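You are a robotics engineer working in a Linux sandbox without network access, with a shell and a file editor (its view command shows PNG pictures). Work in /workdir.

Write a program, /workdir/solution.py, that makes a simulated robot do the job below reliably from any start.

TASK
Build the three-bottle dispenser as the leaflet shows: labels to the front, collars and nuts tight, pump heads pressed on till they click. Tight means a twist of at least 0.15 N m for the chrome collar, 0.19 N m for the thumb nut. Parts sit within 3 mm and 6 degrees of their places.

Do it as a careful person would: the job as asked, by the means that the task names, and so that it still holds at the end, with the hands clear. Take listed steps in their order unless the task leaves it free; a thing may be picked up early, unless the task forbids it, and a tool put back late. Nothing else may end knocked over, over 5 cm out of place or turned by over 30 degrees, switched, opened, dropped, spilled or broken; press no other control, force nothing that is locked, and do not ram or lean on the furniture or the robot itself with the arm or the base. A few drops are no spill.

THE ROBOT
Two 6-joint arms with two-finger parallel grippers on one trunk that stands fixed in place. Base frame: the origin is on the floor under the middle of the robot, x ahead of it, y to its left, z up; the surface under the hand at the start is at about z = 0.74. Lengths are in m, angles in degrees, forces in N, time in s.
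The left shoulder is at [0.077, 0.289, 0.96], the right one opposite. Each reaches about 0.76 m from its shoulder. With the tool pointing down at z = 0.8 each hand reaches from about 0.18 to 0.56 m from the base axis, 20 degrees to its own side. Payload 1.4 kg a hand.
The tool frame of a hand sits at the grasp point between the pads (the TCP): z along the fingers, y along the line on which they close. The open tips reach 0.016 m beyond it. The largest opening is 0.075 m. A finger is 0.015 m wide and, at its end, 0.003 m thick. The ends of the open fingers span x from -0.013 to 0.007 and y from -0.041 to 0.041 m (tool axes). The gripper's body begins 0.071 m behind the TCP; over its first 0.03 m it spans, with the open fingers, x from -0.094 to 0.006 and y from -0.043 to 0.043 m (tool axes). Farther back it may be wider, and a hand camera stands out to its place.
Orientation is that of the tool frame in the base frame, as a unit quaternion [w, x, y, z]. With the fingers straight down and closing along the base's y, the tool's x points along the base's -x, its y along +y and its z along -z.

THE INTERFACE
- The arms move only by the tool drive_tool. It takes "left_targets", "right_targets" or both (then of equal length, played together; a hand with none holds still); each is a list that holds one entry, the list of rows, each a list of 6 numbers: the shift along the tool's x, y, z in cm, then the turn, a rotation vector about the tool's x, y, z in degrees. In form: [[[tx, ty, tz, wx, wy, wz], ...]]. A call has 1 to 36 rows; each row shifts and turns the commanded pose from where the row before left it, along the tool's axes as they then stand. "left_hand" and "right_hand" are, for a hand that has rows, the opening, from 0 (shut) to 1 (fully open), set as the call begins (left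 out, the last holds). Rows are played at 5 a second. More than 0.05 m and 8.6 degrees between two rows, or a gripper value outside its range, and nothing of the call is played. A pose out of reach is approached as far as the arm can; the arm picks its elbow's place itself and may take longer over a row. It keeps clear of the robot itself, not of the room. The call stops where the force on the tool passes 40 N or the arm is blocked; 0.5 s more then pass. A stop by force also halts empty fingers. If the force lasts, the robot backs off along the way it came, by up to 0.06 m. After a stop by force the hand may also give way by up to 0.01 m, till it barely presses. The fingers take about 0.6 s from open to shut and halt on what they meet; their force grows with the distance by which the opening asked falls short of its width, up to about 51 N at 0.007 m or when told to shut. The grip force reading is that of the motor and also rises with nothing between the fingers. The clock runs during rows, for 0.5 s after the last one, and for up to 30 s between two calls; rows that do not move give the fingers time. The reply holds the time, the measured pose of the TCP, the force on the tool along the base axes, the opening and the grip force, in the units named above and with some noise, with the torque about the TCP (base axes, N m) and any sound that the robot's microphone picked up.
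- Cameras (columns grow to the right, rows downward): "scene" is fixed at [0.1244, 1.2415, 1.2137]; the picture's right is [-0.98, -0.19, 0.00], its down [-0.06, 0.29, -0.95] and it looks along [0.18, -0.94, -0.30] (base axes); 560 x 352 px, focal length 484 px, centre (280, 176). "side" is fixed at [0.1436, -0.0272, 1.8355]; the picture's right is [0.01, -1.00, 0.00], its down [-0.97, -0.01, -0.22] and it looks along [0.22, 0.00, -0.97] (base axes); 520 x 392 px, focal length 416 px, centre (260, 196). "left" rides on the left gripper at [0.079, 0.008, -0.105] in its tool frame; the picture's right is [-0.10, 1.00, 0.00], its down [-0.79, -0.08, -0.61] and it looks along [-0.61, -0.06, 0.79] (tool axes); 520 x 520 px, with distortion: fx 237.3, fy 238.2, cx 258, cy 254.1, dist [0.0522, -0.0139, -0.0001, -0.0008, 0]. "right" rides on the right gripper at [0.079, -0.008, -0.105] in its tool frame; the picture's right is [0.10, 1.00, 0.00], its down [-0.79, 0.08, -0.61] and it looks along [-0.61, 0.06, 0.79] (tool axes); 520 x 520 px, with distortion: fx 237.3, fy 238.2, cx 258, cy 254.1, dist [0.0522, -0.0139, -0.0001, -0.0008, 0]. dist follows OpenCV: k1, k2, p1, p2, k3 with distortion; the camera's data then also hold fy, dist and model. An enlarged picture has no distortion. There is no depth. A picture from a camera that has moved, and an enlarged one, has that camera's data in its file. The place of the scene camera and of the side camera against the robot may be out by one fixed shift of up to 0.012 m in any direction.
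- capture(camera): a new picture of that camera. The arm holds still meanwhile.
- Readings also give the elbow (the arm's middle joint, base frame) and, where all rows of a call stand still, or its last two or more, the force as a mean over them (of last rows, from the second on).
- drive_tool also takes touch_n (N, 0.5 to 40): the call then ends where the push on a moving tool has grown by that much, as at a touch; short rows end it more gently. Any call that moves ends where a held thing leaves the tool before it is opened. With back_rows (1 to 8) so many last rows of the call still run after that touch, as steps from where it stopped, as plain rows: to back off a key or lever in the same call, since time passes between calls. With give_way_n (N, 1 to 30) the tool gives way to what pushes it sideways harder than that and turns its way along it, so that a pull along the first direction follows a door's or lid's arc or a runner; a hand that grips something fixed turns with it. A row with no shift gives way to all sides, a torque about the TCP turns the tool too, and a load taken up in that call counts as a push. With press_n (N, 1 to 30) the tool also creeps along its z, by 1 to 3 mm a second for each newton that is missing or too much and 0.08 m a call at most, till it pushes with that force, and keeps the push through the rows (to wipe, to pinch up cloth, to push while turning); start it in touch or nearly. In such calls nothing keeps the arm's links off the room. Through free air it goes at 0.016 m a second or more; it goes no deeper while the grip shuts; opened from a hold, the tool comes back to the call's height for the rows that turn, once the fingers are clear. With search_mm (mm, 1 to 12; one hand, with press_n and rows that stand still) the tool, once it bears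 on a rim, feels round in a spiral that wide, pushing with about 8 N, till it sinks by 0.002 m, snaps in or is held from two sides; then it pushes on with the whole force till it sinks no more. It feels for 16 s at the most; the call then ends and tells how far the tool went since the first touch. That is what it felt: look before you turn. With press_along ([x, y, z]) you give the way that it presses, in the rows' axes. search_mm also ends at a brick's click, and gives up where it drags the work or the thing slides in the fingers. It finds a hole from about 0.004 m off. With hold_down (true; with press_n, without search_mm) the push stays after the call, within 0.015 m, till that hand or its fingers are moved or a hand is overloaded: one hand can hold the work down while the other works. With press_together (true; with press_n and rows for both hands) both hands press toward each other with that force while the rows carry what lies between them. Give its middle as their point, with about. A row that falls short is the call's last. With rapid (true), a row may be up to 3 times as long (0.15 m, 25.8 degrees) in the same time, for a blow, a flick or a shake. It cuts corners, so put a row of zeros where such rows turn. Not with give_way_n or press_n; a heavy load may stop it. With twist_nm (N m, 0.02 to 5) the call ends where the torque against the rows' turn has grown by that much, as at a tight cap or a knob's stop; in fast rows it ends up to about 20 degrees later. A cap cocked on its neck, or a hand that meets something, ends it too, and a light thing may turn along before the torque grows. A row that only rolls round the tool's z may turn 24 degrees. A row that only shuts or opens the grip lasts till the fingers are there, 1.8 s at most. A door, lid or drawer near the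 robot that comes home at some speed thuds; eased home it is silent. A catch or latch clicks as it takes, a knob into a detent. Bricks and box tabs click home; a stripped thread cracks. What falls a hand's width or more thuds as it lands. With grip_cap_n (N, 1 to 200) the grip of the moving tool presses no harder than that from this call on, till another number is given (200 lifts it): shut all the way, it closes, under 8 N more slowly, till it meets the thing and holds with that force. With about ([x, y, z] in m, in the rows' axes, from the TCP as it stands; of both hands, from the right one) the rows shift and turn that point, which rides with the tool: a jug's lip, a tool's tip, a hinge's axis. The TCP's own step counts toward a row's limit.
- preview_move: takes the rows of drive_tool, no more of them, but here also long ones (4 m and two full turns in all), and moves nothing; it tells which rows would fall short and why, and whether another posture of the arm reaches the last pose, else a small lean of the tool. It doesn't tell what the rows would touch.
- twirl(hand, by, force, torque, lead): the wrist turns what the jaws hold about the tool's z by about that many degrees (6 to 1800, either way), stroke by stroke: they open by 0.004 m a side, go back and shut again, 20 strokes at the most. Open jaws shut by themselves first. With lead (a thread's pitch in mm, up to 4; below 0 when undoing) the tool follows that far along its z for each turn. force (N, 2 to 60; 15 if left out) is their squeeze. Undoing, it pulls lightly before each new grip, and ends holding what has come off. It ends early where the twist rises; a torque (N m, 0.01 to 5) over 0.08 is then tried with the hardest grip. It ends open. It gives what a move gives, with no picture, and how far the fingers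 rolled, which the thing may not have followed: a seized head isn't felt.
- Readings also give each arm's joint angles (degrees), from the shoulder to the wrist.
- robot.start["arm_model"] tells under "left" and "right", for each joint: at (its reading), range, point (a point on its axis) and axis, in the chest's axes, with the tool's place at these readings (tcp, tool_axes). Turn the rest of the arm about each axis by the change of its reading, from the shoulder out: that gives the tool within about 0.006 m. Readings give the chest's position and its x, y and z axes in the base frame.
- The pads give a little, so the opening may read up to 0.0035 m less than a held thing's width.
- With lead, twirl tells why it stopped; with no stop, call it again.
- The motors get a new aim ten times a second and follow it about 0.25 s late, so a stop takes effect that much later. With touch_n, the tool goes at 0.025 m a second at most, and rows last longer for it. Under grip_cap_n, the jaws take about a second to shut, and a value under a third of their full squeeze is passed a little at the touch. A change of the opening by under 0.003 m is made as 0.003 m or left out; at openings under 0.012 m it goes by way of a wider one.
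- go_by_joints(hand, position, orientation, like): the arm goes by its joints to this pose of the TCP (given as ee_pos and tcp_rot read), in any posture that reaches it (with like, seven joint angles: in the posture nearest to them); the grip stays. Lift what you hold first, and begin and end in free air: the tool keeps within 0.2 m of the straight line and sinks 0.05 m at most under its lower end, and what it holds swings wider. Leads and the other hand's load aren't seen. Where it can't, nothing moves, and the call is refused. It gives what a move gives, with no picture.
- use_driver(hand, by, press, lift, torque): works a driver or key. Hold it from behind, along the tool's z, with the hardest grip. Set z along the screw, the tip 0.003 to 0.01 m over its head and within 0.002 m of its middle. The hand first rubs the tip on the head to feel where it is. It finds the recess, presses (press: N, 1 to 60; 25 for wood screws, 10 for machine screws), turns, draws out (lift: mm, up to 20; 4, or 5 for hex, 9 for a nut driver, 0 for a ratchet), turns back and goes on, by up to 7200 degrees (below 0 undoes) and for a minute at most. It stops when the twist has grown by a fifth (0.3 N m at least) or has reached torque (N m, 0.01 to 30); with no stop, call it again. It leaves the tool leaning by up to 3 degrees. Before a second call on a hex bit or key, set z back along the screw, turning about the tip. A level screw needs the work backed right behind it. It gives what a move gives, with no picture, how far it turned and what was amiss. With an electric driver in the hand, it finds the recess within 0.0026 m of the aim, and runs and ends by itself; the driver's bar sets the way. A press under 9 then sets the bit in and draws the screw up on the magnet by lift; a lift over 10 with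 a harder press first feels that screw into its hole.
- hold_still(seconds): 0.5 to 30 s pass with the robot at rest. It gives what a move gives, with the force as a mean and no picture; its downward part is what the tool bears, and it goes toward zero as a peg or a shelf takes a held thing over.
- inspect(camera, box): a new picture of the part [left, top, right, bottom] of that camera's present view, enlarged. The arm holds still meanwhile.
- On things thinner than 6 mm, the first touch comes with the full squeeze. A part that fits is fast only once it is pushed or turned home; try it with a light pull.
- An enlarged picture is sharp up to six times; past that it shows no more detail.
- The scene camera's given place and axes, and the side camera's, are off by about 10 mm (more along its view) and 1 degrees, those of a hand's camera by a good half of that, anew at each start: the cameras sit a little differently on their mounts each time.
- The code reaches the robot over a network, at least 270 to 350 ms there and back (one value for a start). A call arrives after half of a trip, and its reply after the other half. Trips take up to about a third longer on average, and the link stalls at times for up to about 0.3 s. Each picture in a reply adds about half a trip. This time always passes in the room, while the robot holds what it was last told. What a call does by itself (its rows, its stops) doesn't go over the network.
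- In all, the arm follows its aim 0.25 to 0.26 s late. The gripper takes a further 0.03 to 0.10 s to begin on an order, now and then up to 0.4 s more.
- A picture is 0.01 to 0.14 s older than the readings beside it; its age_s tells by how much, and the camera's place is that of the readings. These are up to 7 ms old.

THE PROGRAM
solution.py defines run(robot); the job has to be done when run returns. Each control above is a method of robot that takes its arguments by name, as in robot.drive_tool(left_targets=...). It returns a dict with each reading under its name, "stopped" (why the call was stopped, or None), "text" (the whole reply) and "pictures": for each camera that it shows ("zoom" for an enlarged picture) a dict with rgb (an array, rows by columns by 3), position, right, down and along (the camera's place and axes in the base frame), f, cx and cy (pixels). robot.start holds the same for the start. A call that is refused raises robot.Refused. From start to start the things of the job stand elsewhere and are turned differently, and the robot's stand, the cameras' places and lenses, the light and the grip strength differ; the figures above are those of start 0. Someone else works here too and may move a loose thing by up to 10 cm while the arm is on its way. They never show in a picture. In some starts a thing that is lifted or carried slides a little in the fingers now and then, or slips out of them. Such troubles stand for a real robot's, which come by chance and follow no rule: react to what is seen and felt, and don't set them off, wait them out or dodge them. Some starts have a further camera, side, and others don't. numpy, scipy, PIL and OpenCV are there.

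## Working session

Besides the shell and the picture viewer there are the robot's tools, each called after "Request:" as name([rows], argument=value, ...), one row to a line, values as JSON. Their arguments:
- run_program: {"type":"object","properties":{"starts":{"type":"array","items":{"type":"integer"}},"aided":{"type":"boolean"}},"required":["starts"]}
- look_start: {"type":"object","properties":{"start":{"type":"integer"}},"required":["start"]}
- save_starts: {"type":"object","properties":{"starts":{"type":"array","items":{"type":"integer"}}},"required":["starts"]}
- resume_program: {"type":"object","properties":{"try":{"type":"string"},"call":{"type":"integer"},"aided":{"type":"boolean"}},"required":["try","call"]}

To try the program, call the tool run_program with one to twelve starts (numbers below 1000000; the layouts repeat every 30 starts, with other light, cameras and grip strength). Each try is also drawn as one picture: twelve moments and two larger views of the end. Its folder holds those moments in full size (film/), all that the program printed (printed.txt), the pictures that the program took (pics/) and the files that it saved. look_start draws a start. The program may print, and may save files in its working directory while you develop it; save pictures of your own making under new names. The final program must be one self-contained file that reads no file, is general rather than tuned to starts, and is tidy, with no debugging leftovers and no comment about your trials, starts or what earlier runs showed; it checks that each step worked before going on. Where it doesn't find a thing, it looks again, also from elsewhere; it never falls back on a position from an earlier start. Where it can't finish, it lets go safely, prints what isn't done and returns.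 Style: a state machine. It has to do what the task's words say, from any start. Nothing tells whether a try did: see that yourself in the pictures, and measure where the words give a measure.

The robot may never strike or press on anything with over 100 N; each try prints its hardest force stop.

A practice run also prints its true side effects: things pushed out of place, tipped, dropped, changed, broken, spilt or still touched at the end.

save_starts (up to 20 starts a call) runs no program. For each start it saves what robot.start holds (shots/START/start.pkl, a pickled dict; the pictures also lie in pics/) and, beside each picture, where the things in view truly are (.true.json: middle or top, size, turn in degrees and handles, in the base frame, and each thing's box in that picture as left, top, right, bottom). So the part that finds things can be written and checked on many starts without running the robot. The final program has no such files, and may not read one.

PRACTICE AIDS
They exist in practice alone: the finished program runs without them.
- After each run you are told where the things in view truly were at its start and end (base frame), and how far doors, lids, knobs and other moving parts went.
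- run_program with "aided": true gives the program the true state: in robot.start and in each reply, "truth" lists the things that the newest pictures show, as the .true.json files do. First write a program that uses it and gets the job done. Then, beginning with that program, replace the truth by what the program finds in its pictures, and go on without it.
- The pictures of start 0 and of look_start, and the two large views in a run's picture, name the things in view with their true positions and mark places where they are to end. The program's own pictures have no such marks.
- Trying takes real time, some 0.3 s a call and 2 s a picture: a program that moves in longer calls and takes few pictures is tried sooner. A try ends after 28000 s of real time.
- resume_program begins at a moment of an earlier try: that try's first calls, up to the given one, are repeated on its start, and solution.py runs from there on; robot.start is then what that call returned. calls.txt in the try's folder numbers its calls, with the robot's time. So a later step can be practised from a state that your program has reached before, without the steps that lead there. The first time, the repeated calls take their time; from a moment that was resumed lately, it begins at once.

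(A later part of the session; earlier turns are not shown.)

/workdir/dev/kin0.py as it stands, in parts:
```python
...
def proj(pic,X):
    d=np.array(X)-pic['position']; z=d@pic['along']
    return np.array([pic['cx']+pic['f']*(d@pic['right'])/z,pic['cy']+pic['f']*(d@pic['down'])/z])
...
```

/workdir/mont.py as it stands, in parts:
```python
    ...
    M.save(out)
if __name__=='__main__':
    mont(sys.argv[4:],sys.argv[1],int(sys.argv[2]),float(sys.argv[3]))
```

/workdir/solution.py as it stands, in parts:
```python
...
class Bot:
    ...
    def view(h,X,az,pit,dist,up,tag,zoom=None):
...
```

View /tmp/a.png

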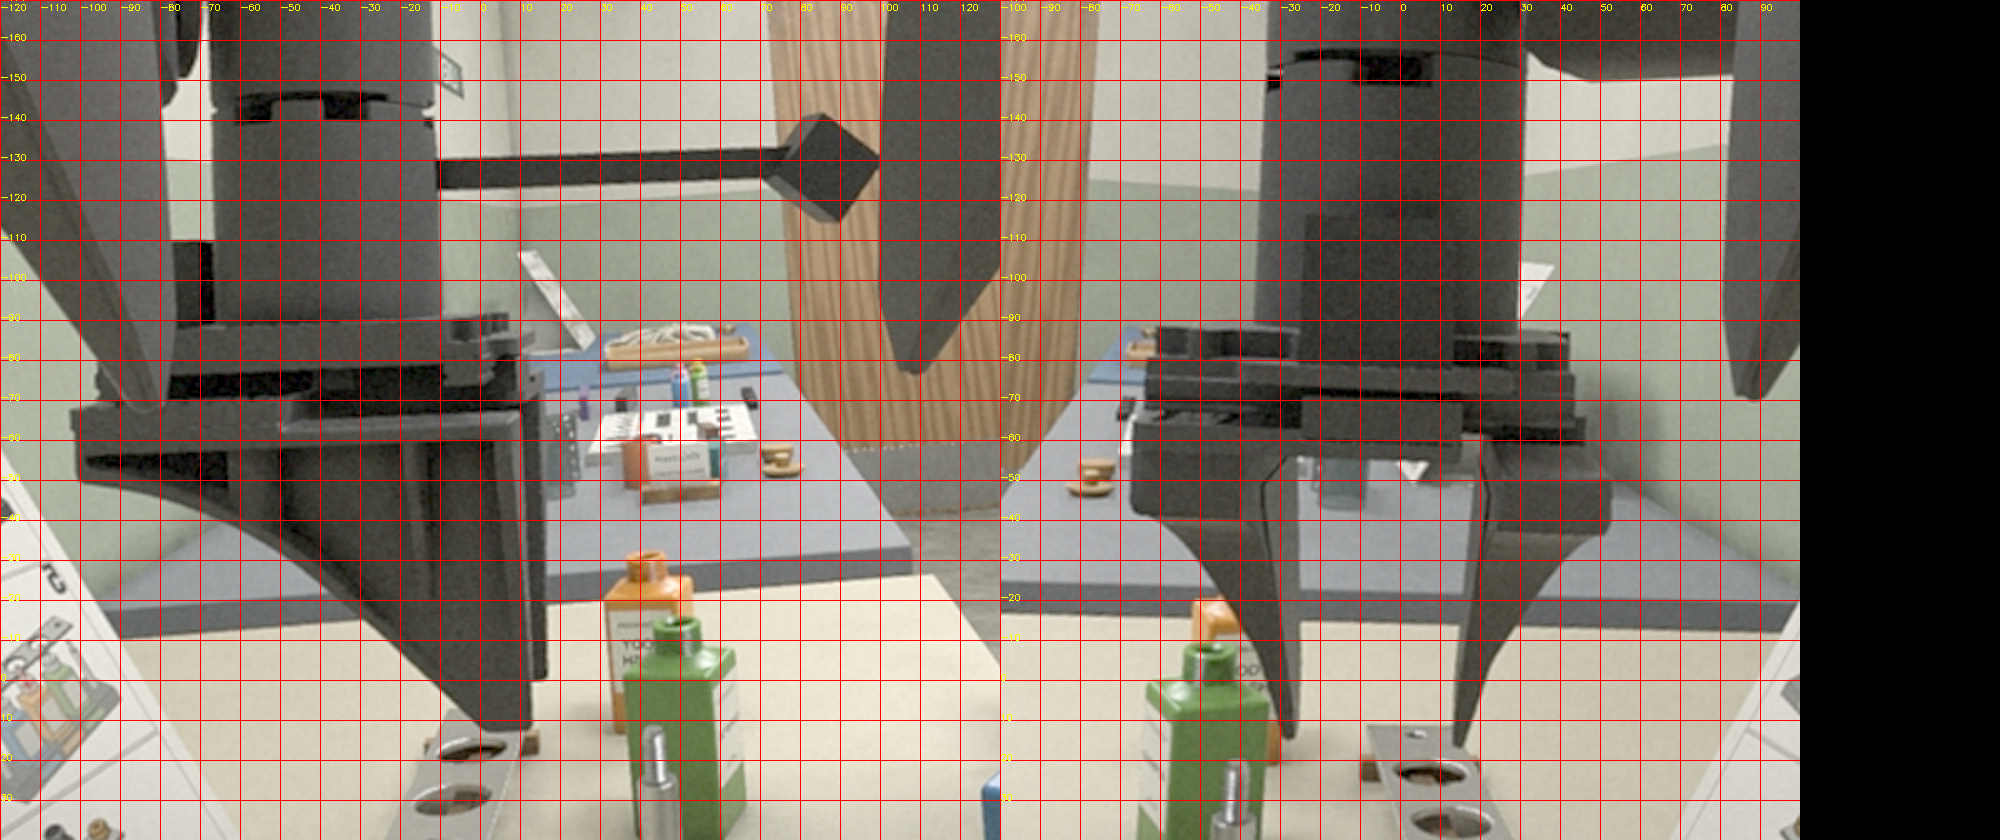

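```bash
cd /workdir; cat > src/10_geometry.py <<'E'
"""Assembles the three-bottle soap dispenser in the leaflet's order.

Each arm first calibrates itself against the dispenser stand with its hand camera. Then a
state machine fetches the parts one by one: bottles, pumps, collars, plate, nuts, heads.
Parts are measured by fitting their outlines to the pictures, before they are gripped,
in the fingers, and again once they are in place.

Lengths are in metres. A pose is a 4 x 4 matrix. A part's frame has its origin in the
middle of its underside, z up, and its label or spout toward -x.
"""
import cv2
import numpy as np
from scipy.spatial import ConvexHull
from scipy.spatial.transform import Rotation

MM = 0.001
DEG = np.pi / 180
TABLE = 0.74
UP = np.array([0.0, 0.0, 1.0])


# ------------------------------------------------------------------------------ geometry

def rotation(vector):
    return cv2.Rodrigues(np.array(vector, float))[0]


def rotation_vector(matrix):
    return Rotation.from_matrix(matrix[:3, :3]).as_rotvec()


def pose(position=(0, 0, 0), matrix=np.eye(3)):
    result = np.eye(4)
    result[:3, :3], result[:3, 3] = matrix, position
    return result


def inverse(frame):
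    return pose(-frame[:3, :3].T @ frame[:3, 3], frame[:3, :3].T)


def carry(frame, points):
    return np.asarray(points) @ frame[:3, :3].T + frame[:3, 3]


def step(twist):
    """The pose made of a shift and a rotation vector."""
    return pose(twist[:3], rotation(twist[3:]))


def twist_of(frame):
    return np.r_[frame[:3, 3], rotation_vector(frame)]


def about(point, vector):
    """The turn by a rotation vector about a point."""
    matrix = rotation(vector)
    return pose(point - matrix @ point, matrix)


def upright(position, yaw=0.0):
    return pose(position, rotation(UP * yaw))


def lifted(frame, height):
    return pose(UP * height) @ frame


def yaw_of(frame):
    return np.arctan2(frame[1, 0] - frame[0, 1], frame[0, 0] + frame[1, 1])


def tilt_of(frame):
    return np.arccos(np.clip(frame[2, 2], -1, 1))


def wrap(angle):
    return (angle + np.pi) % (2 * np.pi) - np.pi


def distance(a, b):
    """Distance between two poses, seen from above."""
    return np.hypot(*(a[:2, 3] - b[:2, 3]))


def hand_axes(azimuth, pitch, roll=0.0):
    """Tool axes: fingers down, leaning forward by pitch and sideways by roll."""
    down = np.diag([-1.0, 1.0, -1.0])
    return rotation(UP * azimuth) @ rotation([0, -pitch, 0]) @ rotation([roll, 0, 0]) @ down


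def line_between(start, end, shift, turn):
    """Poses from start (left out) to end, at most shift and turn apart."""
    vector = rotation_vector(inverse(start) @ end)
    way = end[:3, 3] - start[:3, 3]
    count = int(max(np.linalg.norm(way) / shift, np.linalg.norm(vector) / turn)) + 1
    return [pose(start[:3, 3] + way * share, start[:3, :3] @ rotation(vector * share))
            for share in np.arange(1, count + 1) / count]


class Solid:
    """A convex body, for lines of sight and for clearances."""

    def __init__(self, corners):
        self.corners = np.array(corners, float)
        faces = ConvexHull(self.corners).equations
        self.faces = faces[np.unique(faces.round(5) + 0.0, axis=0, return_index=True)[1]]

    def gap(self, points):
        return (points @ self.faces[:, :3].T + self.faces[:, 3]).max(-1)

    def hides(self, eye, points, margin):
        slope = (points - eye) @ self.faces[:, :3].T
        slope[np.abs(slope) < 1e-9] = 1e-9
        cut = (margin - self.faces[:, :3] @ eye - self.faces[:, 3]) / slope
        enter = np.where(slope < 0, cut, 0).max(1)
        leave = np.where(slope > 0, cut, 1).min(1)
        return enter < np.minimum(leave, 1)


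def box_corners(xs, ys, zs):
    return [(x, y, z) for x in xs for y in ys for z in zs]


def box(xs, ys, zs):
    return Solid(box_corners(xs, ys, zs))


def circle_points(radius, z, centre=(0, 0), count=16):
    angle = (np.arange(count) + 0.5) * 2 * np.pi / count
    return np.c_[centre[0] + radius * np.cos(angle), centre[1] + radius * np.sin(angle),
                 np.full(count, z)]


E
cat > src/20_shapes.py <<'E'
# -------------------------------------------------------------------------------- shapes

class Shape:
    """The edges and solids of a thing. Its sizes are given in millimetres."""

    def __init__(self, spacing):
        self.spacing = spacing * MM
        self.edges = np.zeros((0, 6))       # points, each with the edge's direction
        self.tubes = []                     # round walls: their outline depends on the eye
        self.solids = []

    def samples(self, start, end):
        length = np.linalg.norm(end - start)
        count = max(2, round(length / self.spacing))
        share = (np.arange(count)[:, None] + 0.5) / count
        return np.c_[start + share * (end - start), np.tile((end - start) / length, (count, 1))]

    def path(self, *corners):
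        corners = np.array(corners) * MM
        self.edges = np.vstack([self.edges] + list(map(self.samples, corners, corners[1:])))
        return self

    def rectangle(self, xs, ys, zs):
        a, b, d, c = box_corners(xs, ys, zs)
        return self.path(a, b, c, d, a)

    def ring(self, radius, z, centre=(0, 0)):
        count = max(12, round(2 * np.pi * radius * MM / self.spacing))
        self.edges = np.vstack([self.edges, np.c_[
            circle_points(radius, z, centre, count) * MM,
            circle_points(1, 0, count=count)[:, [1, 0, 2]] * [-1, 1, 0]]])
        return self

    def block(self, xs, ys, zs):
        self.solids.append(Solid(np.array(box_corners(xs, ys, zs)) * MM))
        return self

    def wall(self, radius, low, high, centre=(0, 0)):
        self.tubes.append(np.array([*centre, radius, low, high]) * MM)
        return self

    def cylinder(self, radius, low, high, centre=(0, 0)):
        self.solids.append(Solid(np.vstack([circle_points(radius, z, centre)
                                            for z in (low, high)]) * MM))
        return self.wall(radius, low, high, centre)

    def outline(self, eye):
        """The edge points that the shape itself does not hide from the eye."""
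        found = [self.edges]
        for x, y, radius, low, high in self.tubes:
            bearing = np.arctan2(eye[1] - y, eye[0] - x)
            half = np.arccos(min(1, radius / np.hypot(eye[0] - x, eye[1] - y)))
            for angle in (bearing - half, bearing + half):
                side = x + radius * np.cos(angle), y + radius * np.sin(angle)
                found.append(self.samples(np.r_[side, low], np.r_[side, high]))
        found = np.vstack(found)
        for solid in self.solids:
            found = found[~solid.hides(eye, found[:, :3], -0.1 * MM)]
        return found


POCKETS = (62, 0, -62)
POSTS = (116, -116)


def stand_shape():
    shape = Shape(5).block((-38, 38), (-132, 132), (0, 24))
    for z in (0, 24):
        shape.rectangle((-38, 38), (-132, 132), (z,))
    for x, y, _ in box_corners((-38, 38), (-132, 132), (0,)):
        shape.path((x, y, 0), (x, y, 24))
    for y in POCKETS:
        shape.rectangle((-35, -27.5), (y - 23, y + 23), (24,))
        shape.rectangle((-38,), (y - 25, y + 25), (5, 19))
    for y in POSTS:
        shape.cylinder(7, 24, 92, (0, y)).cylinder(4, 92, 109, (0, y)).ring(7, 92, (0, y))
    return shape


def bottle_shape(w=22, f=2.5, h=80, lw=18, l0=16, l1=66, nr=11, n0=85, br=7, tr=10.5):
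    shape = Shape(2.5).block((-w, w), (f - w, w - f), (0, h)).block((f - w, w - f), (-w, w), (0, h))
    for x, y, _ in box_corners((f - w, w - f), (f - w, w - f), (0,)):
        shape.wall(f, 4, h - 3, (x, y))
    shape.rectangle((-w,), (-lw, lw), (l0, l1))
    return shape.cylinder(nr, n0, 98).ring(tr, 98).ring(br, 98)


def pump_shape(fr=11, f0=68, f1=70, br=7, b1=83, sr=4, s1=97.3, tr=3.2):
    shape = Shape(1.5).cylinder(fr, f0, f1).ring(fr, f1).cylinder(br, f1, b1).ring(br, b1)
    return shape.cylinder(sr, b1 + 1, s1).ring(sr, s1)


def collar_shape(r=15.7, h=13.5, tr=14.7, hr=7.4):
    return Shape(2).cylinder(r, 0, h).ring(r, 0).ring(tr, 15).ring(hr, 15)


def nut_shape(r=12.7, h=13, tr=12.3, hr=4.4):
    return Shape(2).cylinder(r, 0, h).ring(r, 0).ring(tr, 14).ring(hr, 14)


def head_shape(lr=11, m=11, r=13, t=19.5, sw=3.5, s0=13, s1=19, sl=32):
    shape = Shape(2).cylinder(lr, 0, m).ring(lr, 0).cylinder(r, m, t).ring(r, m).ring(r, t)
    shape.block((-sl, 0), (-sw, sw), (s0, s1))
    for z in (s0, s1):
        shape.path((-14, -sw, z), (-sl, -sw, z), (-sl, sw, z), (-14, sw, z))
    return shape


def plate_shape(hr=19, sr=5):
    shape = Shape(4).block((-25, 25), (-132, 132), (0, 4))
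    for z in (0, 4):
        shape.rectangle((-25, 25), (-132, 132), (z,))
    for y in POCKETS:
        shape.ring(hr, 4, (0, y))
    for y in POSTS:
        shape.ring(sr, 4, (0, y))
    return shape


def finger_solids(side):
    """One finger in the tool's frame, with its pad at y = 0."""
    levels = [(16, -5.5, 2.2), (-4, -26, 7), (-40, -66, 25), (-52, -100, 30), (-68, -100, 30)]
    slices = [box_corners((back, 6), (0, side * thick), (z,)) for z, back, thick in levels]
    return [Solid(np.array(a + b) * MM) for a, b in zip(slices, slices[1:])]


FINGERS = {side: finger_solids(side) for side in (-1, 1)}
PALM = box((-0.100, 0.010), (-0.048, 0.048), (-0.092, -0.058))
FINGERTIP = np.array([5.5, 1.1, 16]) * MM       # the corner that the hand's camera sees as the tip
FULL_OPENING = 0.075


def hand_solids(tool, opening):
    """The fingers and the palm, as a list of (pose, solids)."""
    return [(tool, [PALM])] + [(tool @ pose((0, side * opening / 2, 0)), FINGERS[side])
                               for side in (-1, 1)]


E
cat > src/30_vision.py <<'E'
# -------------------------------------------------------------------------------- vision

def sample(image, pixels):
    """The image's values at these pixels (an array of any shape, by 2); zero outside of it."""
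    flat = pixels.reshape(-1, 2).astype(np.float32)
    padded = np.resize(flat, (len(flat) // 512 + 1, 512, 2))
    values = cv2.remap(image, padded, None, cv2.INTER_LINEAR).reshape(-1, *image.shape[2:])
    return values[:len(flat)].reshape(pixels.shape[:-1] + image.shape[2:])


class View:
    """A picture with its lens. Its pose is the camera's as read, until the arm corrects it."""

    def __init__(self, picture):
        axes = np.array([picture['right'], picture['down'], picture['along']]).T
        self.pose = pose(picture['position'], Rotation.from_matrix(axes).as_matrix())
        self.focal = np.array([picture['f'], picture.get('fy', picture['f'])])
        self.centre = np.array([picture['cx'], picture['cy']]) - 0.5
        self.dist = np.array(picture.get('dist', np.zeros(5)), float)
        self.rgb = np.ascontiguousarray(picture['rgb'])
        self.size = np.array(self.rgb.shape[1::-1])
        self.light = cv2.GaussianBlur((self.rgb.astype(np.float32) / 255) ** 2, (0, 0), 0.7)
        self.hand = []

    def project(self, points):
        local = carry(inverse(self.pose), points)
        depth = np.maximum(local[..., 2], 1e-3)
        x, y = local[..., 0] / depth, local[..., 1] / depth
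        square = np.minimum(x * x + y * y, 3)
        k1, k2, p1, p2 = self.dist[:4]
        gain = 1 + k1 * square + k2 * square ** 2
        return np.stack([x * gain + 2 * p1 * x * y + p2 * (square + 2 * x * x),
                         y * gain + 2 * p2 * x * y + p1 * (square + 2 * y * y)],
                        -1) * self.focal + self.centre

    def rays(self, pixels):
        """Directions through these pixels, in the camera's own axes."""
        flat = ((np.array(pixels, float) - self.centre) / self.focal).reshape(-1, 1, 2)
        flat = cv2.undistortPoints(flat, np.eye(3), self.dist).reshape(-1, 2)
        return np.c_[flat, np.ones(len(flat))]

    def sees(self, points, others=(), margin=0.7 * MM):
        """Which points lie in the picture, clear of the hand and of the other things."""
        pixels = self.project(points)
        clear = ((pixels > 4) & (pixels < self.size - 5)).all(1)
        for frame, solids in [*self.hand, *others]:
            back = inverse(frame)
            eye, local = carry(back, self.pose[:3, 3]), carry(back, points)
            for solid in solids:
                clear &= ~solid.hides(eye, local, margin)
        return clear

    def scale(self, point):
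        """Pixels to the metre at that point."""
        return self.focal[0] / max(carry(inverse(self.pose), point)[2], 0.02)


class Edges:
    """What a picture shows across the outline of a shape at a given pose."""

    def __init__(self, view, shape, frame, pivot, others, reach):
        local = shape.outline(carry(inverse(frame), view.pose[:3, 3]))
        points, along = carry(frame, local[:, :3]), local[:, 3:] @ frame[:3, :3].T
        seen = view.sees(points, others)
        self.share = seen.mean()
        self.local, points, along = local[seen, :3], points[seen], along[seen]
        self.pixels = view.project(points)
        slopes = np.stack([view.project(points + axis * 1e-5) - self.pixels
                           for axis in np.eye(3)], -1) / 1e-5
        tangent = np.einsum('nij,nj->ni', slopes, along)
        tangent /= np.linalg.norm(tangent, axis=1, keepdims=True) + 1e-9
        normal = tangent[:, ::-1] * [1, -1]
        push = np.einsum('ni,nij->nj', normal, slopes)
        self.jacobian = np.c_[push, np.cross(points - pivot, push)]
        self.noise = np.hypot(0.35, 0.12 * MM * np.linalg.norm(push, axis=1))
        self.offsets = np.arange(-int(reach) - 2, int(reach) + 2.1, 0.5)
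        across = self.pixels[:, None] + self.offsets[:, None] * normal[:, None]
        profile = sum(sample(view.light, across + side * tangent[:, None])
                      for side in (-1.5, 0, 1.5)) / 3
        self.offsets = self.offsets[2:-2]
        change = profile[:, 4:] - profile[:, :-4]
        self.slope = np.linalg.norm(change, axis=2)
        self.contrast = np.linalg.norm(change / (profile[:, 4:] + profile[:, :-4] + 0.03), axis=2)

    def scores(self, twists, slack):
        """How well the outline would lie on edges after each of these small moves."""
        strength = (self.contrast / (self.contrast + 0.15)).astype(np.float32)
        strength = cv2.dilate(strength, np.ones((1, 2 * int(slack) + 1)))
        strength = cv2.GaussianBlur(strength, (4 * int(slack) + 3, 1), 0)
        index = np.round((twists @ self.jacobian.T - self.offsets[0]) * 2).astype(int)
        index = np.clip(index, 0, len(self.offsets) - 1)
        return strength[np.arange(len(strength)), index].sum(1)

    def nearest(self, reach):
        """For each point, the offset of the edge beside it and whether it is distinct."""
        slope = self.slope
        peak = (slope[:, 1:-1] >= slope[:, :-2]) & (slope[:, 1:-1] > slope[:, 2:])
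        merit = peak * np.sqrt(self.contrast[:, 1:-1]) * np.exp(
            -0.5 * (self.offsets[1:-1] / reach) ** 2)
        rows, best = np.arange(len(slope)), merit.argmax(1) + 1
        before, top, after = (slope[rows, best + shift] for shift in (-1, 0, 1))
        offset = self.offsets[best] + 0.25 * (before - after) / np.minimum(
            before - 2 * top + after, -1e-9)
        return offset, (merit.max(1) > 0) & (self.contrast[rows, best] > 0.045)


class Fit:
    """The pose of a shape that puts its outline on the edges in a picture.

    spread holds, as columns, the moves (shift and turn about the pivot) by which the guess may
    be off, each one standard deviation long. quality is the share of the visible outline that
    found its edge.
    """

    def __init__(self, view, shape, guess, spread, others=(), pivot=None):
        self.view, self.shape, self.guess, self.others = view, shape, guess, others
        self.spread = np.diag(spread) if np.ndim(spread) == 1 else spread
        self.spread = self.spread[:, self.spread.any(0)]
        self.pivot = guess[:3, 3] if pivot is None else pivot
        self.pose, self.quality, self.share, self.count = guess, 0.0, 0.0, 0
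        self.amounts = np.zeros(self.spread.shape[1])
        if self.search():
            self.refine()

    def edges(self, reach):
        twist = self.spread @ self.amounts
        self.pose = pose(twist[:3]) @ about(self.pivot, twist[3:]) @ self.guess
        return Edges(self.view, self.shape, self.pose, self.pivot + twist[:3], self.others, reach)

    def search(self):
        """Tries many moves within the spread, and narrows down on the best."""
        edges = self.edges(2)
        if len(edges.local) < 12:
            return False
        width = np.percentile(np.linalg.norm(edges.jacobian @ self.spread, axis=1), 85)
        edges = self.edges(min(3.5 * width + 3, 110))
        random = np.random.default_rng(0)
        pool = random.normal(size=(1500, len(self.amounts))) * 1.3
        for narrow in (0.4, 0.25, 0.15, 0.08):
            score = edges.scores(pool @ self.spread.T, 0.6 * narrow * width) / len(edges.local)
            best = pool[np.argsort(score - 0.004 * (pool ** 2).sum(1))[::-1][:25]]
            pool = np.repeat(best, 30, 0)
            pool += random.normal(size=pool.shape) * narrow * random.random((len(pool), 1))
        self.amounts = best[0]
        return True

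    def refine(self):
        for loose in (6, 4, 3, 2, 1.5, 1.5):
            edges = self.edges(12)
            if len(edges.local) < 12:
                self.quality = 0.0
                return
            offset, distinct = edges.nearest(1 + loose * np.median(edges.noise))
            slope = edges.jacobian @ self.spread
            change = np.zeros(len(self.amounts))
            for _ in range(4):
                miss = (offset - slope @ change) / edges.noise
                weight = distinct / edges.noise ** 2 / (1 + (miss / loose) ** 2) ** 2 / 4
                normal = slope.T @ (weight[:, None] * slope) + np.eye(len(change))
                change = np.linalg.solve(normal, slope.T @ (weight * offset) - self.amounts)
            self.amounts = self.amounts + change
        self.information = edges.jacobian.T @ (weight[:, None] * edges.jacobian)
        self.matched = distinct & (np.abs(miss) < 2.5)
        self.local, self.share = edges.local, edges.share
        self.quality, self.count = self.matched.mean(), self.matched.sum()
        self.twist = self.spread @ self.amounts
        self.edges(2)


def fingertips(view, expected):
    """The pixels of the two fingertips, or None if their background is too dark."""
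    grey = cv2.GaussianBlur(view.rgb.astype(np.float32).mean(2), (0, 0), 0.8) ** 2
    found = []
    for column, row in expected.round().astype(int):
        size = int(view.focal[0] * 0.11)
        left, top = max(column - size, 0), max(row - size, 0)
        patch = grey[top:row + size, left:column + size]
        level = (np.percentile(patch, 3) + np.median(patch)) / 2
        fine = cv2.resize(patch, None, fx=4, fy=4, interpolation=cv2.INTER_CUBIC) < level
        count, labels, stats, _ = cv2.connectedComponentsWithStats(fine.astype(np.uint8))
        if count != 2 or np.percentile(patch, 3) > 0.3 * np.median(patch):
            return None
        rows, columns = np.nonzero(labels)
        end = rows < rows.min() + view.focal[0] * 0.014
        if rows.min() < 8 or np.ptp(columns[end]) > view.focal[0] * 0.12:
            return None
        found.append([left + (columns[end].mean() - 1.5) / 4, top + (rows.min() - 2) / 4])
    return np.array(found)


E
cat > dev/lib.py <<'E'
import glob,pickle,sys,json
for _f in sorted(glob.glob('/workdir/src/*.py')): exec(compile(open(_f).read(),_f,'exec'))
np.set_printoptions(precision=2,suppress=True,linewidth=170)
def overlay(v,fits=(),sc=1,pts=None):
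    im=cv2.resize(v.rgb,None,fx=sc,fy=sc,interpolation=cv2.INTER_CUBIC)
    def dot(u,c):
        if abs(u).max()<5000: cv2.circle(im,tuple(np.round(((u+.5)*sc-.5)*16).astype(int)),16,c,-1,cv2.LINE_AA,4)
    for f in fits:
        if f.quality>0:
            for u,m in zip(v.project(carry(f.pose,f.local)),f.matched): dot(u,(0,255,255) if m else (255,0,0))
    if pts is not None:
        for u in v.project(pts): dot(u,(255,0,255))
    return im
def save(f,ims,cols):
    h=max(i.shape[0] for i in ims);w=max(i.shape[1] for i in ims);M=np.zeros((h*((len(ims)+cols-1)//cols),w*cols,3),np.uint8)
    for k,i in enumerate(ims): M[k//cols*h:k//cols*h+i.shape[0],k%cols*w:k%cols*w+i.shape[1]]=i
    cv2.imwrite(f,M[...,::-1])
E
cat > src/40_arm.py <<'E'
# ---------------------------------------------------------------------------- kinematics

SHOULDERS = {'left': np.array([0.06, 0.3, 0.96]), 'right': np.array([0.06, -0.3, 0.96])}
JOINT_AXES = np.array([[0, 0, 1], [0, 1, 0], [0, 1, 0], [0, 1, 0], [-1, 0, 0], [0, 0, -1]], float)
JOINT_POINTS = np.array([[0, 0, 0], [0.02, 0, 0], [0.02, 0, 0.264], [0.265, 0, 0.324],
                         [0.265, 0, 0.25], [0.265, 0, 0.25]])
JOINT_ZERO = np.array([0, 0, 90, 90, 0, 0]) * DEG
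TOOL_AT_ZERO = pose((0.221, 0, 0.0837), hand_axes(0, 0))
JOINT_LOW = np.array([-120, -60, 27, -80, -75, -114]) * DEG
JOINT_HIGH = np.array([120, 114, 168, 86, 75, 114]) * DEG
UPPER_ARM, FOREARM, FOREARM_BEND = 0.264, np.hypot(0.245, 0.06), np.arctan2(0.06, 0.245)


def forward(side, joints):
    frame = pose(SHOULDERS[side])
    for axis, point, angle in zip(JOINT_AXES, JOINT_POINTS, joints - JOINT_ZERO):
        frame = frame @ about(point, axis * angle)
    return frame @ TOOL_AT_ZERO


def joints_for(side, tool):
    """The joint angles for a tool pose; out of reach, the elbow comes out straight."""
    wrist = carry(tool, (-0.044, 0, -0.1663)) - SHOULDERS[side]
    base = np.arctan2(wrist[1], wrist[0])
    axes = rotation(-UP * base) @ tool[:3, :3]
    swing, pitch = np.arcsin(np.clip(-axes[1, 2], -1, 1)), np.arctan2(axes[0, 2], -axes[2, 2])
    out = np.hypot(*wrist[:2]) - 0.02 - 0.074 * np.sin(pitch)
    high = wrist[2] + 0.074 * np.cos(pitch)
    bend = np.arccos(np.clip((out ** 2 + high ** 2 - UPPER_ARM ** 2 - FOREARM ** 2)
                             / (2 * UPPER_ARM * FOREARM), -1, 1))
    shoulder = np.arctan2(out, high) - np.arctan2(FOREARM * np.sin(bend),
                                                  UPPER_ARM + FOREARM * np.cos(bend))
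    elbow = bend + FOREARM_BEND
    roll = yaw_of(axes @ hand_axes(0, pitch, -swing).T @ np.eye(3)) if False else np.arctan2(
        *(hand_axes(0, pitch, -swing).T @ axes)[1::-1, 0])
    return np.array([base, shoulder, elbow, np.pi - pitch - shoulder - elbow, swing, roll])


def bending(joints):
    """Rough moments of the arm's weight about its joints, in N m."""
    upper = np.sin(joints[1])
    fore = np.sin(joints[1] + joints[2] - FOREARM_BEND)
    hand = np.sin(joints[1:4].sum())
    wrist = 1.6 * hand * np.cos(joints[4]) - 0.25 * np.cos(joints[1:4].sum()) * np.cos(joints[5])
    elbow = wrist + 5 * fore
    return np.array([0, elbow + 8.5 * upper, elbow, wrist,
                     -0.4 * np.sin(joints[4]) + 0.25 * np.sin(joints[5]), 0])


class Calibration:
    """Where a hand's camera truly is, given what the motors read. A Kalman filter learns the
    joints' offsets and sag, the seat of the arm and of the camera, and a rest that only holds
    near the last posture."""

    OFFSET, SAG, BASE, MOUNT, REST = (slice(6 * i, 6 * i + 6) for i in range(5))
    DOUBT = np.r_[np.array([1, 1, 1, 2.5, 2, 2]) * DEG,
                  np.array([0, 0.08, 0.1, 0.6, 0.6, 0]) * DEG,
                  0.015, 0.015, 0.008, 0.6 * DEG, 0.8 * DEG, 2.5 * DEG,
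                  [5 * MM] * 3, [1.2 * DEG] * 3,
                  [0.6 * MM] * 3, [0.15 * DEG] * 3]

    def __init__(self, side, mount):
        self.side, self.mount = side, mount
        self.values = np.zeros(30)
        self.covariance = np.diag(self.DOUBT ** 2)
        self.posture = np.zeros(6)

    def nearness(self, joints):
        return np.exp(-(np.linalg.norm(joints - self.posture) / (45 * DEG)) ** 2)

    def camera(self, joints, values=None):
        if values is None:
            values = self.values.copy()
            values[self.REST] *= self.nearness(joints)
        shoulder = pose(SHOULDERS[self.side])
        bent = joints + values[self.OFFSET] + values[self.SAG] * bending(joints)
        return (shoulder @ step(values[self.BASE]) @ inverse(shoulder) @ forward(self.side, bent)
                @ step(values[self.REST]) @ self.mount @ step(values[self.MOUNT]))

    def predict(self, joints, pivot):
        """Moves the filter to this posture. Returns how the world, seen from the camera, seems
        to shift and turn about the pivot with each value."""
        keep = np.ones(30)
        keep[self.REST] = self.nearness(joints)
        self.values *= keep
        self.covariance = (self.covariance * np.outer(keep, keep)
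                           + np.diag((1 - keep ** 2) * self.DOUBT ** 2))
        self.posture = joints
        camera, centre = self.camera(joints), pose(pivot)
        return np.array([twist_of(inverse(centre) @ camera @ inverse(
            self.camera(joints, self.values + unit * 1e-5)) @ centre) / 1e-5
            for unit in np.eye(30)]).T

    def learn(self, slopes, fit):
        expected = slopes @ self.covariance @ slopes.T
        gain = self.covariance @ slopes.T @ np.linalg.inv(expected)
        self.values += gain @ fit.twist
        left = np.linalg.inv(np.linalg.inv(expected) + fit.information)
        self.covariance -= gain @ (expected - left) @ gain.T


E
python3 - <<'E'
s=open('/workdir/src/40_arm.py').read()
s=s.replace("""yaw_of(axes @ hand_axes(0, pitch, -swing).T @ np.eye(3)) if False else np.arctan2(
        *(hand_axes(0, pitch, -swing).T @ axes)[1::-1, 0])""","np.arctan2(*(hand_axes(0, pitch, -swing).T @ axes)[1::-1, 0])")
open('/workdir/src/40_arm.py','w').write(s)
E
cat > dev/t3.py <<'E'
from lib import *
import time
q=np.radians([20,30,70,50,15,-40]);print(np.degrees(joints_for('left',forward('left',q))))
def rd(r,h):
    q=r[h+'_tcp_rot'];return pose(r[h+'_ee_pos'],Rotation.from_quat(q[1:]+q[:1]).as_matrix())
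st=pickle.load(open('../shots/0/start.pkl','rb'))
L=pickle.load(open('../runs/004_start0/log.pkl','rb'));S=stand_shape();W=pose((.37,.05,.74));ims=[];cal={}
for h in SHOULDERS:
    M=inverse(rd(st,h))@View(st['pictures'][h]).pose;c=cal[h]=Calibration(h,M)
    for l in L:
        if l['cam']!=h or l['tag']!='stand':continue
        t=time.time();v=View(l['pic']);q=joints_for(h,v.pose@inverse(M));J=c.predict(q,W[:3,3]);v.pose=c.camera(q);v.hand=hand_solids(v.pose@inverse(M),.075)
        f=Fit(v,S,W,np.linalg.cholesky(J@c.covariance@J.T))
        print(h,'q%.2f'%f.quality,f.count,f.twist[:3]*1e3,f.twist[3:]/DEG,'%.1f'%np.linalg.norm(f.amounts),'%.2fs'%(time.time()-t))
        if f.quality>.55:c.learn(J,f)
        ims.append(overlay(v,[f],2,np.vstack([carry(T,s.corners) for T,ss in v.hand for s in ss])))
    print((c.values.reshape(5,6)/np.array([[DEG]*6]*2+[[MM]*3+[DEG]*3]*3)))
pickle.dump({h:(c.mount,c.values) for h,c in cal.items()},open('cal1.pkl','wb'))
save('/tmp/a.png',[ims[i][:800] for i in(0,3,17,20)],2)
E
cd dev; python3 t3.py
```

```text
[ 20.  30.  70.  50.  15. -40.]
left q0.75 320 [-1.22  6.66  2.17] [2.46 1.61 0.3 ] 1.3 0.16s
left q0.94 304 [-0.31 -0.4   0.64] [ 0.03  0.14 -0.09] 1.3 0.09s
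left q0.73 301 [-2.32 -2.18  0.42] [-0.41 -0.37 -0.21] 1.5 0.09s
left q0.84 344 [ 0.8  -1.26 -0.27] [-0.05 -0.17 -0.01] 0.9 0.10s
left q0.75 240 [-1.68 -0.49  0.57] [-0.27 -0.05  0.24] 2.2 0.08s
left q0.74 313 [ 0.04 -0.04  0.03] [-0.02 -0.01 -0.03] 0.2 0.10s
left q0.75 291 [ 0.5  -0.34  0.63] [-0.2   0.04  0.2 ] 1.5 0.08s
left q0.75 316 [ 0.06  0.03 -0.06] [ 0.12 -0.03 -0.19] 1.4 0.08s
left q0.78 331 [ 0.19  0.8  -0.61] [-0.04  0.05  0.11] 1.2 0.09s
left q0.76 320 [ 0.75  0.73 -0.53] [ 0.   -0.05  0.13] 2.0 0.08s
left q0.77 327 [ 1.    0.79 -0.1 ] [ 0.08 -0.15  0.05] 4.3 0.08s
left q0.76 320 [-0.61 -0.26  0.19] [-0.08  0.04 -0.05] 1.0 0.08s
left q0.74 330 [ 1.51 -0.32  0.67] [-0.15 -0.17  0.09] 1.7 0.09s
left q0.79 348 [-0.1   0.13 -0.95] [0.06 0.05 0.04] 1.1 0.08s
left q0.75 316 [ 0.4   1.18 -0.28] [ 0.04 -0.03  0.18] 1.9 0.08s
left q0.74 279 [-0.86 -0.23 -0.71] [-0.06  0.08  0.01] 1.6 0.09s
left q0.80 336 [ 0.82 -0.5   0.32] [-0.   -0.15 -0.09] 1.1 0.08s
[[  0.05  -0.08   0.04  -2.43   0.63   1.1 ]
 [  0.     0.03  -0.01   0.32   0.27   0.  ]
 [-10.51  -0.82  -1.49  -0.26  -0.36   0.26]
 [  6.33  -1.26  -0.43   0.34  -0.15  -0.8 ]
 [  0.1    0.25  -0.11  -0.06   0.09  -0.05]]
right q0.80 324 [ 6.04 -6.6  10.54] [ 0.82  0.05 -1.85] 1.0 0.09s
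right q0.84 344 [-5.69  4.62 -3.68] [ 0.16  0.85 -0.26] 2.1 0.07s
right q0.78 330 [ 1.95 -1.11  0.02] [-0.08 -0.18 -0.27] 1.5 0.08s
right q0.84 330 [ 0.45 -0.27  0.21] [0.07 0.08 0.02] 0.9 0.06s
right q0.92 313 [3.43 1.73 0.97] [-0.13  0.01  0.05] 2.2 0.06s
right q0.79 315 [-0.38  0.59  0.25] [ 0.11 -0.03  0.05] 0.9 0.07s
right q0.76 338 [ 0.83 -0.93 -0.61] [-0.16  0.01 -0.06] 1.3 0.07s
right q0.79 301 [-1.25  0.62 -0.38] [0.04 0.03 0.07] 2.1 0.07s
right q0.75 317 [-0.64  1.18  0.74] [-0.04 -0.04  0.1 ] 2.2 0.08s
right q0.75 314 [ 0.4  -0.86  0.12] [-0.05 -0.04 -0.04] 1.0 0.08s
right q0.79 330 [0.97 0.   0.25] [ 0.09 -0.07 -0.05] 1.3 0.07s
right q0.81 162 [0.86 0.2  0.61] [ 0.   -0.01  0.01] 1.2 0.05s
right q0.75 321 [-0.35  0.53 -0.22] [0.05 0.04 0.04] 0.7 0.07s
right q0.81 343 [-0.53 -0.13 -0.45] [-0.07  0.05  0.05] 1.1 0.07s
right q0.73 280 [ 0.14 -0.68 -0.15] [-0.05  0.05 -0.07] 1.1 0.07s
right q0.76 321 [-0.33  0.66  0.49] [ 0.04 -0.07  0.13] 1.7 0.07s
[[-0.    0.32  0.11 -1.78 -0.63 -2.09]
 [ 0.    0.03  0.02  0.22 -0.22  0.  ]
 [-7.11  0.63 -1.69  0.17 -0.9  -0.2 ]
 [-0.47 -6.13  2.32  0.7  -0.13 -0.96]
 [-0.28 -0.19  0.49  0.07  0.02  0.08]]
```

View /tmp/a.png

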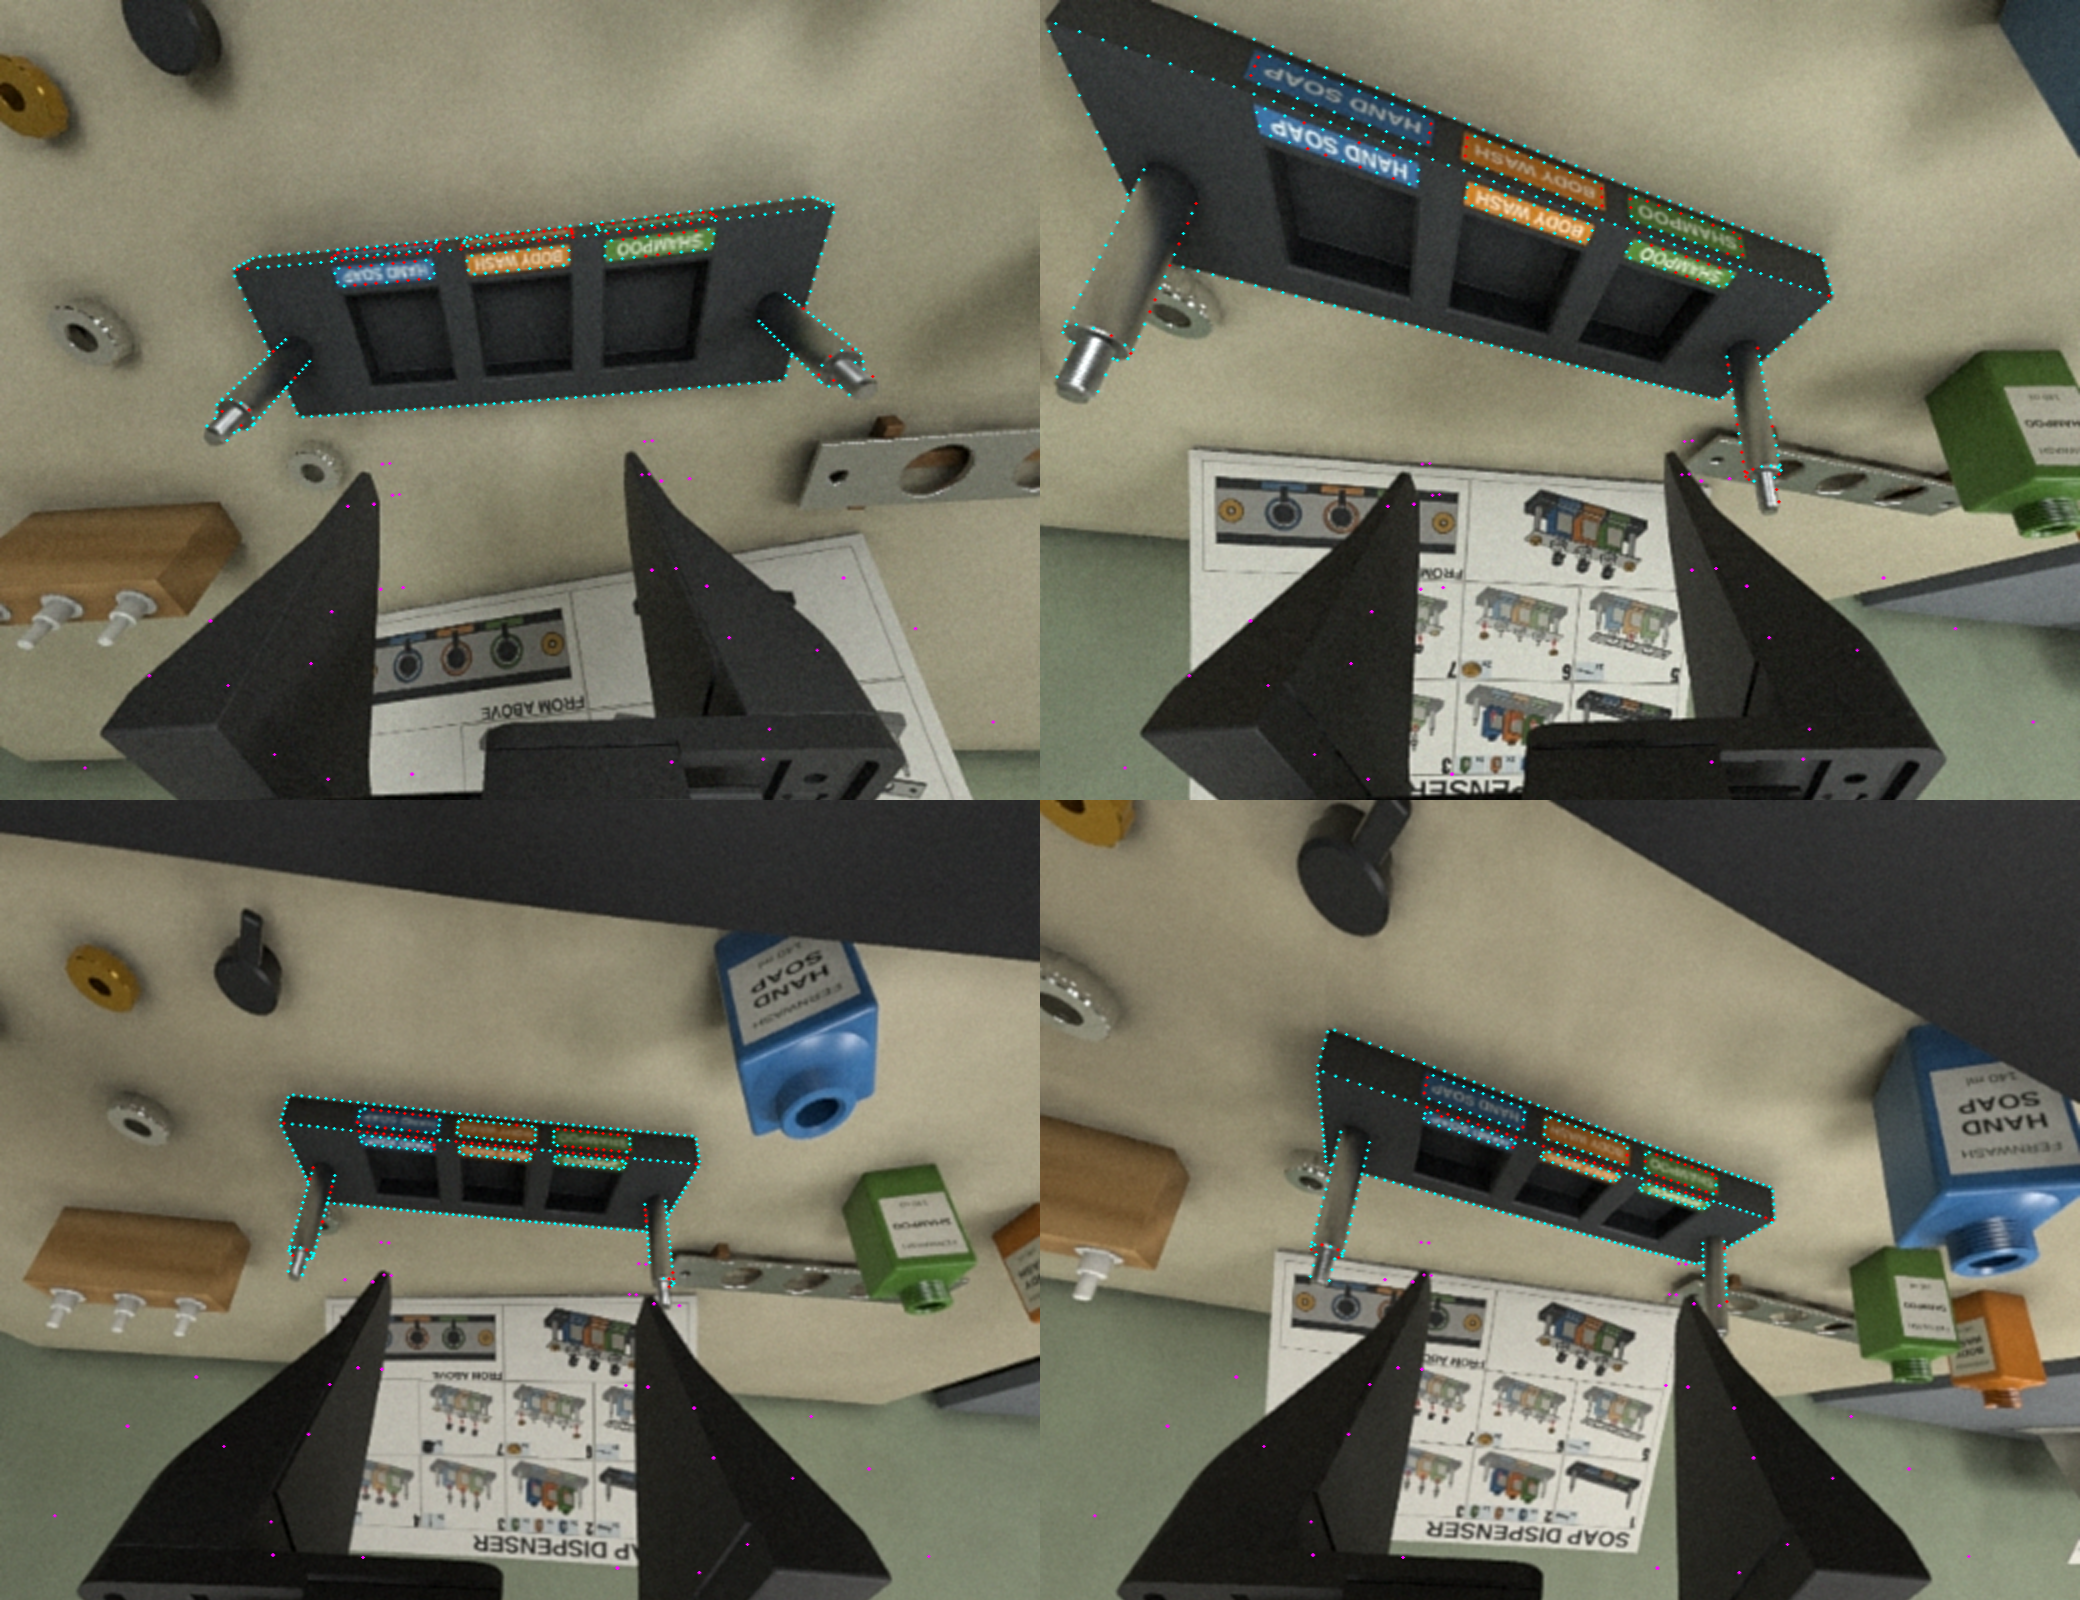

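```bash
cd /workdir/dev; cat > dims.py <<'E'
from lib import *
import inspect
def fitdims(fn,obs,fixed=(),iters=8,g0=None,base={}):
    g={k:float(p.default) for k,p in inspect.signature(fn).parameters.items()}
    g.update(g0 or {});K=[k for k in g if k not in fixed];start=dict(g)
    for it in range(iters):
        S=fn(**g);H=np.eye(len(K))/1.5**2;b=np.array([start[k]-g[k] for k in K])/1.5**2;fits=[]
        Sd=[fn(**{**g,k:g[k]+1e-3}) for k in K]
        for v,T,sp in obs:
            f=Fit(v,S,T,sp);fits.append(f)
            if f.quality<.2:continue
            e=f.edges(14);loose=6 if it<iters/2 else 2.5;off,ok=e.nearest(1+loose*np.median(e.noise))
            eye=carry(inverse(f.pose),v.pose[:3,3]);B=[]
            for s in Sd:
                o=s.outline(eye)[:,:3];i=np.linalg.norm(e.local[:,None]-o[None],axis=2).argmin(1);d=o[i]-e.local;d[np.linalg.norm(d,axis=1)>1e-5]=0
                B.append(((d@f.pose[:3,:3].T)*e.jacobian[:,:3]).sum(1)/1e-3)
            B=np.array(B).T;A=e.jacobian@f.spread;w=ok/e.noise**2/(1+(off/e.noise/loose)**2)**2/4
            Ai=np.linalg.inv(A.T@(w[:,None]*A)+np.eye(A.shape[1]));AB=A.T@(w[:,None]*B)
            H+=B.T@(w[:,None]*B)-AB.T@Ai@AB;b+=B.T@(w*off)-AB.T@Ai@(A.T@(w*off)-f.amounts)
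        for k,d in zip(K,np.linalg.solve(H,b)):g[k]+=d
    print(fn.__name__,{k:round(float(x),2) for k,x in g.items()},'sd',np.sqrt(np.diag(np.linalg.inv(H))))
    for f in fits: print('   q%.2f'%f.quality,getattr(f,'twist',np.zeros(6))/np.r_[[MM]*3,[DEG]*3])
    return fits
if __name__=='__main__':
    cal={}
    for h,(M,x) in pickle.load(open('cal1.pkl','rb')).items(): c=cal[h]=Calibration(h,M);c.values=x
    def mk(l):
        v=View(l['pic']);c=cal[l['cam']];q=joints_for(l['cam'],v.pose@inverse(c.mount));v.pose=c.camera(q);v.hand=hand_solids(v.pose@inverse(c.mount),.075);return v
    L=pickle.load(open('../runs/004_start0/log.pkl','rb'));L5=pickle.load(open('../runs/005_start0/log.pkl','rb'))
    TH=json.load(open('../shots/0/pics/000_side.true.json'))['things'];ims=[]
    def tp(t):return upright((*t['centre'][:2],t['foot_top_z'][0]),(t['yaw']+90)*DEG)
    for name,fn,extra,yaw in (('bottle',bottle_shape,[],1),('pump',pump_shape,['pumpsz'],0),('collar',collar_shape,['collarz'],0),('nut',nut_shape,['headz'],0),('head',head_shape,['headz'],1),('plate',plate_shape,[],.5)):
        obs=[]
        for l in [l for l in L if l['tag'].endswith(name+'z')]+[l for l in L5 if l['tag'] in extra]+([L[i] for i in(21,22,23,24)] if name=='bottle' else []):
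            v=mk(l)
            for t in TH:
                u=v.project(np.array(t['centre'])+[0,0,.03*(name=='pump')])
                if t['name'].endswith(name) and (abs(u-260)<225).all() and v.sees(np.array([t['centre']]))[0]: obs.append((v,tp(t),np.r_[2.5*MM,2.5*MM,1*MM,.3*DEG,.3*DEG,yaw*DEG]))
        fits=fitdims(fn,obs,fixed=('w','h','n0','tr2') if name=='bottle' else ())
        for v in (obs[0][0],obs[2][0] if name=='bottle' else obs[-1][0]): ims.append(overlay(v,[f for f in fits if f.view is v]))
    save('/tmp/a.png',ims[:11],4)
E
python3 dims.py
```

```text
bottle_shape {'w': 22.0, 'f': 3.11, 'h': 80.0, 'lw': 18.32, 'l0': 21.01, 'l1': 67.76, 'nr': 11.87, 'n0': 85.0, 'br': 6.81, 'tr': 10.0} sd [0.14 0.08 0.38 0.22 0.06 0.06 0.05]
   q0.88 [-0.65  0.11  0.04 -0.01  0.15  0.72]
   q0.81 [-0.05 -0.61  0.74 -0.02  0.13  0.18]
   q0.86 [ 0.1   0.23  1.87  0.09 -0.    0.39]
   q0.81 [-0.05 -0.61  0.74 -0.02  0.13  0.18]
   q0.89 [ 2.74  1.73  1.18  0.06  0.08 -0.57]
   q0.80 [0.68 0.48 0.32 0.13 0.13 0.83]
   q0.86 [ 0.1   0.23  1.87  0.09 -0.    0.39]
pump_shape {'fr': 10.99, 'f0': 68.0, 'f1': 68.58, 'br': 6.99, 'b1': 80.99, 'sr': 4.02, 's1': 95.94, 'tr': 3.2} sd [0.05 1.5  0.56 0.04 0.53 0.03 0.49 1.5 ]
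   q0.96 [-0.8   1.22 -0.05  0.07  0.08  0.  ]
   q0.92 [-0.3   1.01  0.36  0.08  0.07  0.  ]
   q0.96 [-0.32  1.25  0.28  0.07  0.05  0.  ]
   q0.95 [-0.62  0.94 -0.91  0.07 -0.14  0.  ]
   q0.94 [-0.91  0.94 -0.81  0.03 -0.1   0.  ]
   q0.96 [-0.73  0.86 -0.84 -0.08 -0.1   0.  ]
collar_shape {'r': 15.82, 'h': 13.5, 'tr': 14.91, 'hr': 7.58} sd [0.05 1.5  0.04 0.04]
   q0.95 [-1.53  0.17 -0.08 -0.01  0.07  0.  ]
   q0.96 [-2.07  0.34 -0.33  0.09  0.05  0.  ]
   q0.95 [-1.94 -0.38 -0.58 -0.02  0.06  0.  ]
   q0.92 [-2.5   0.29 -1.31 -0.03  0.09  0.  ]
nut_shape {'r': 12.2, 'h': 13.0, 'tr': 12.21, 'hr': 4.39} sd [0.06 1.5  0.05 0.06]
   q0.94 [-0.5  -0.07 -0.81  0.02 -0.09  0.  ]
   q0.82 [-1.21 -0.09 -0.5  -0.05  0.1   0.  ]
   q0.79 [ 0.01  2.9   1.4   0.1  -0.02  0.  ]
head_shape {'lr': 10.75, 'm': 10.94, 'r': 13.01, 't': 19.46, 'sw': 3.82, 's0': 13.83, 's1': 18.7, 'sl': 31.5} sd [0.08 0.15 0.05 0.14 0.04 0.24 0.24 0.15]
   q0.51 [ 6.87 -3.87  1.15  0.06 -0.05  0.02]
   q0.60 [ 3.39  0.41  0.44 -0.09  0.01 -0.42]
   q0.54 [ 2.89  2.96  0.27 -0.07 -0.    0.03]
   q0.80 [8.84 2.69 1.39 0.13 0.12 0.18]
plate_shape {'hr': 19.23, 'sr': 5.38} sd [0.06 0.13]
   q0.68 [ 0.01  0.37 -2.16  0.01  0.43 -0.08]
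```

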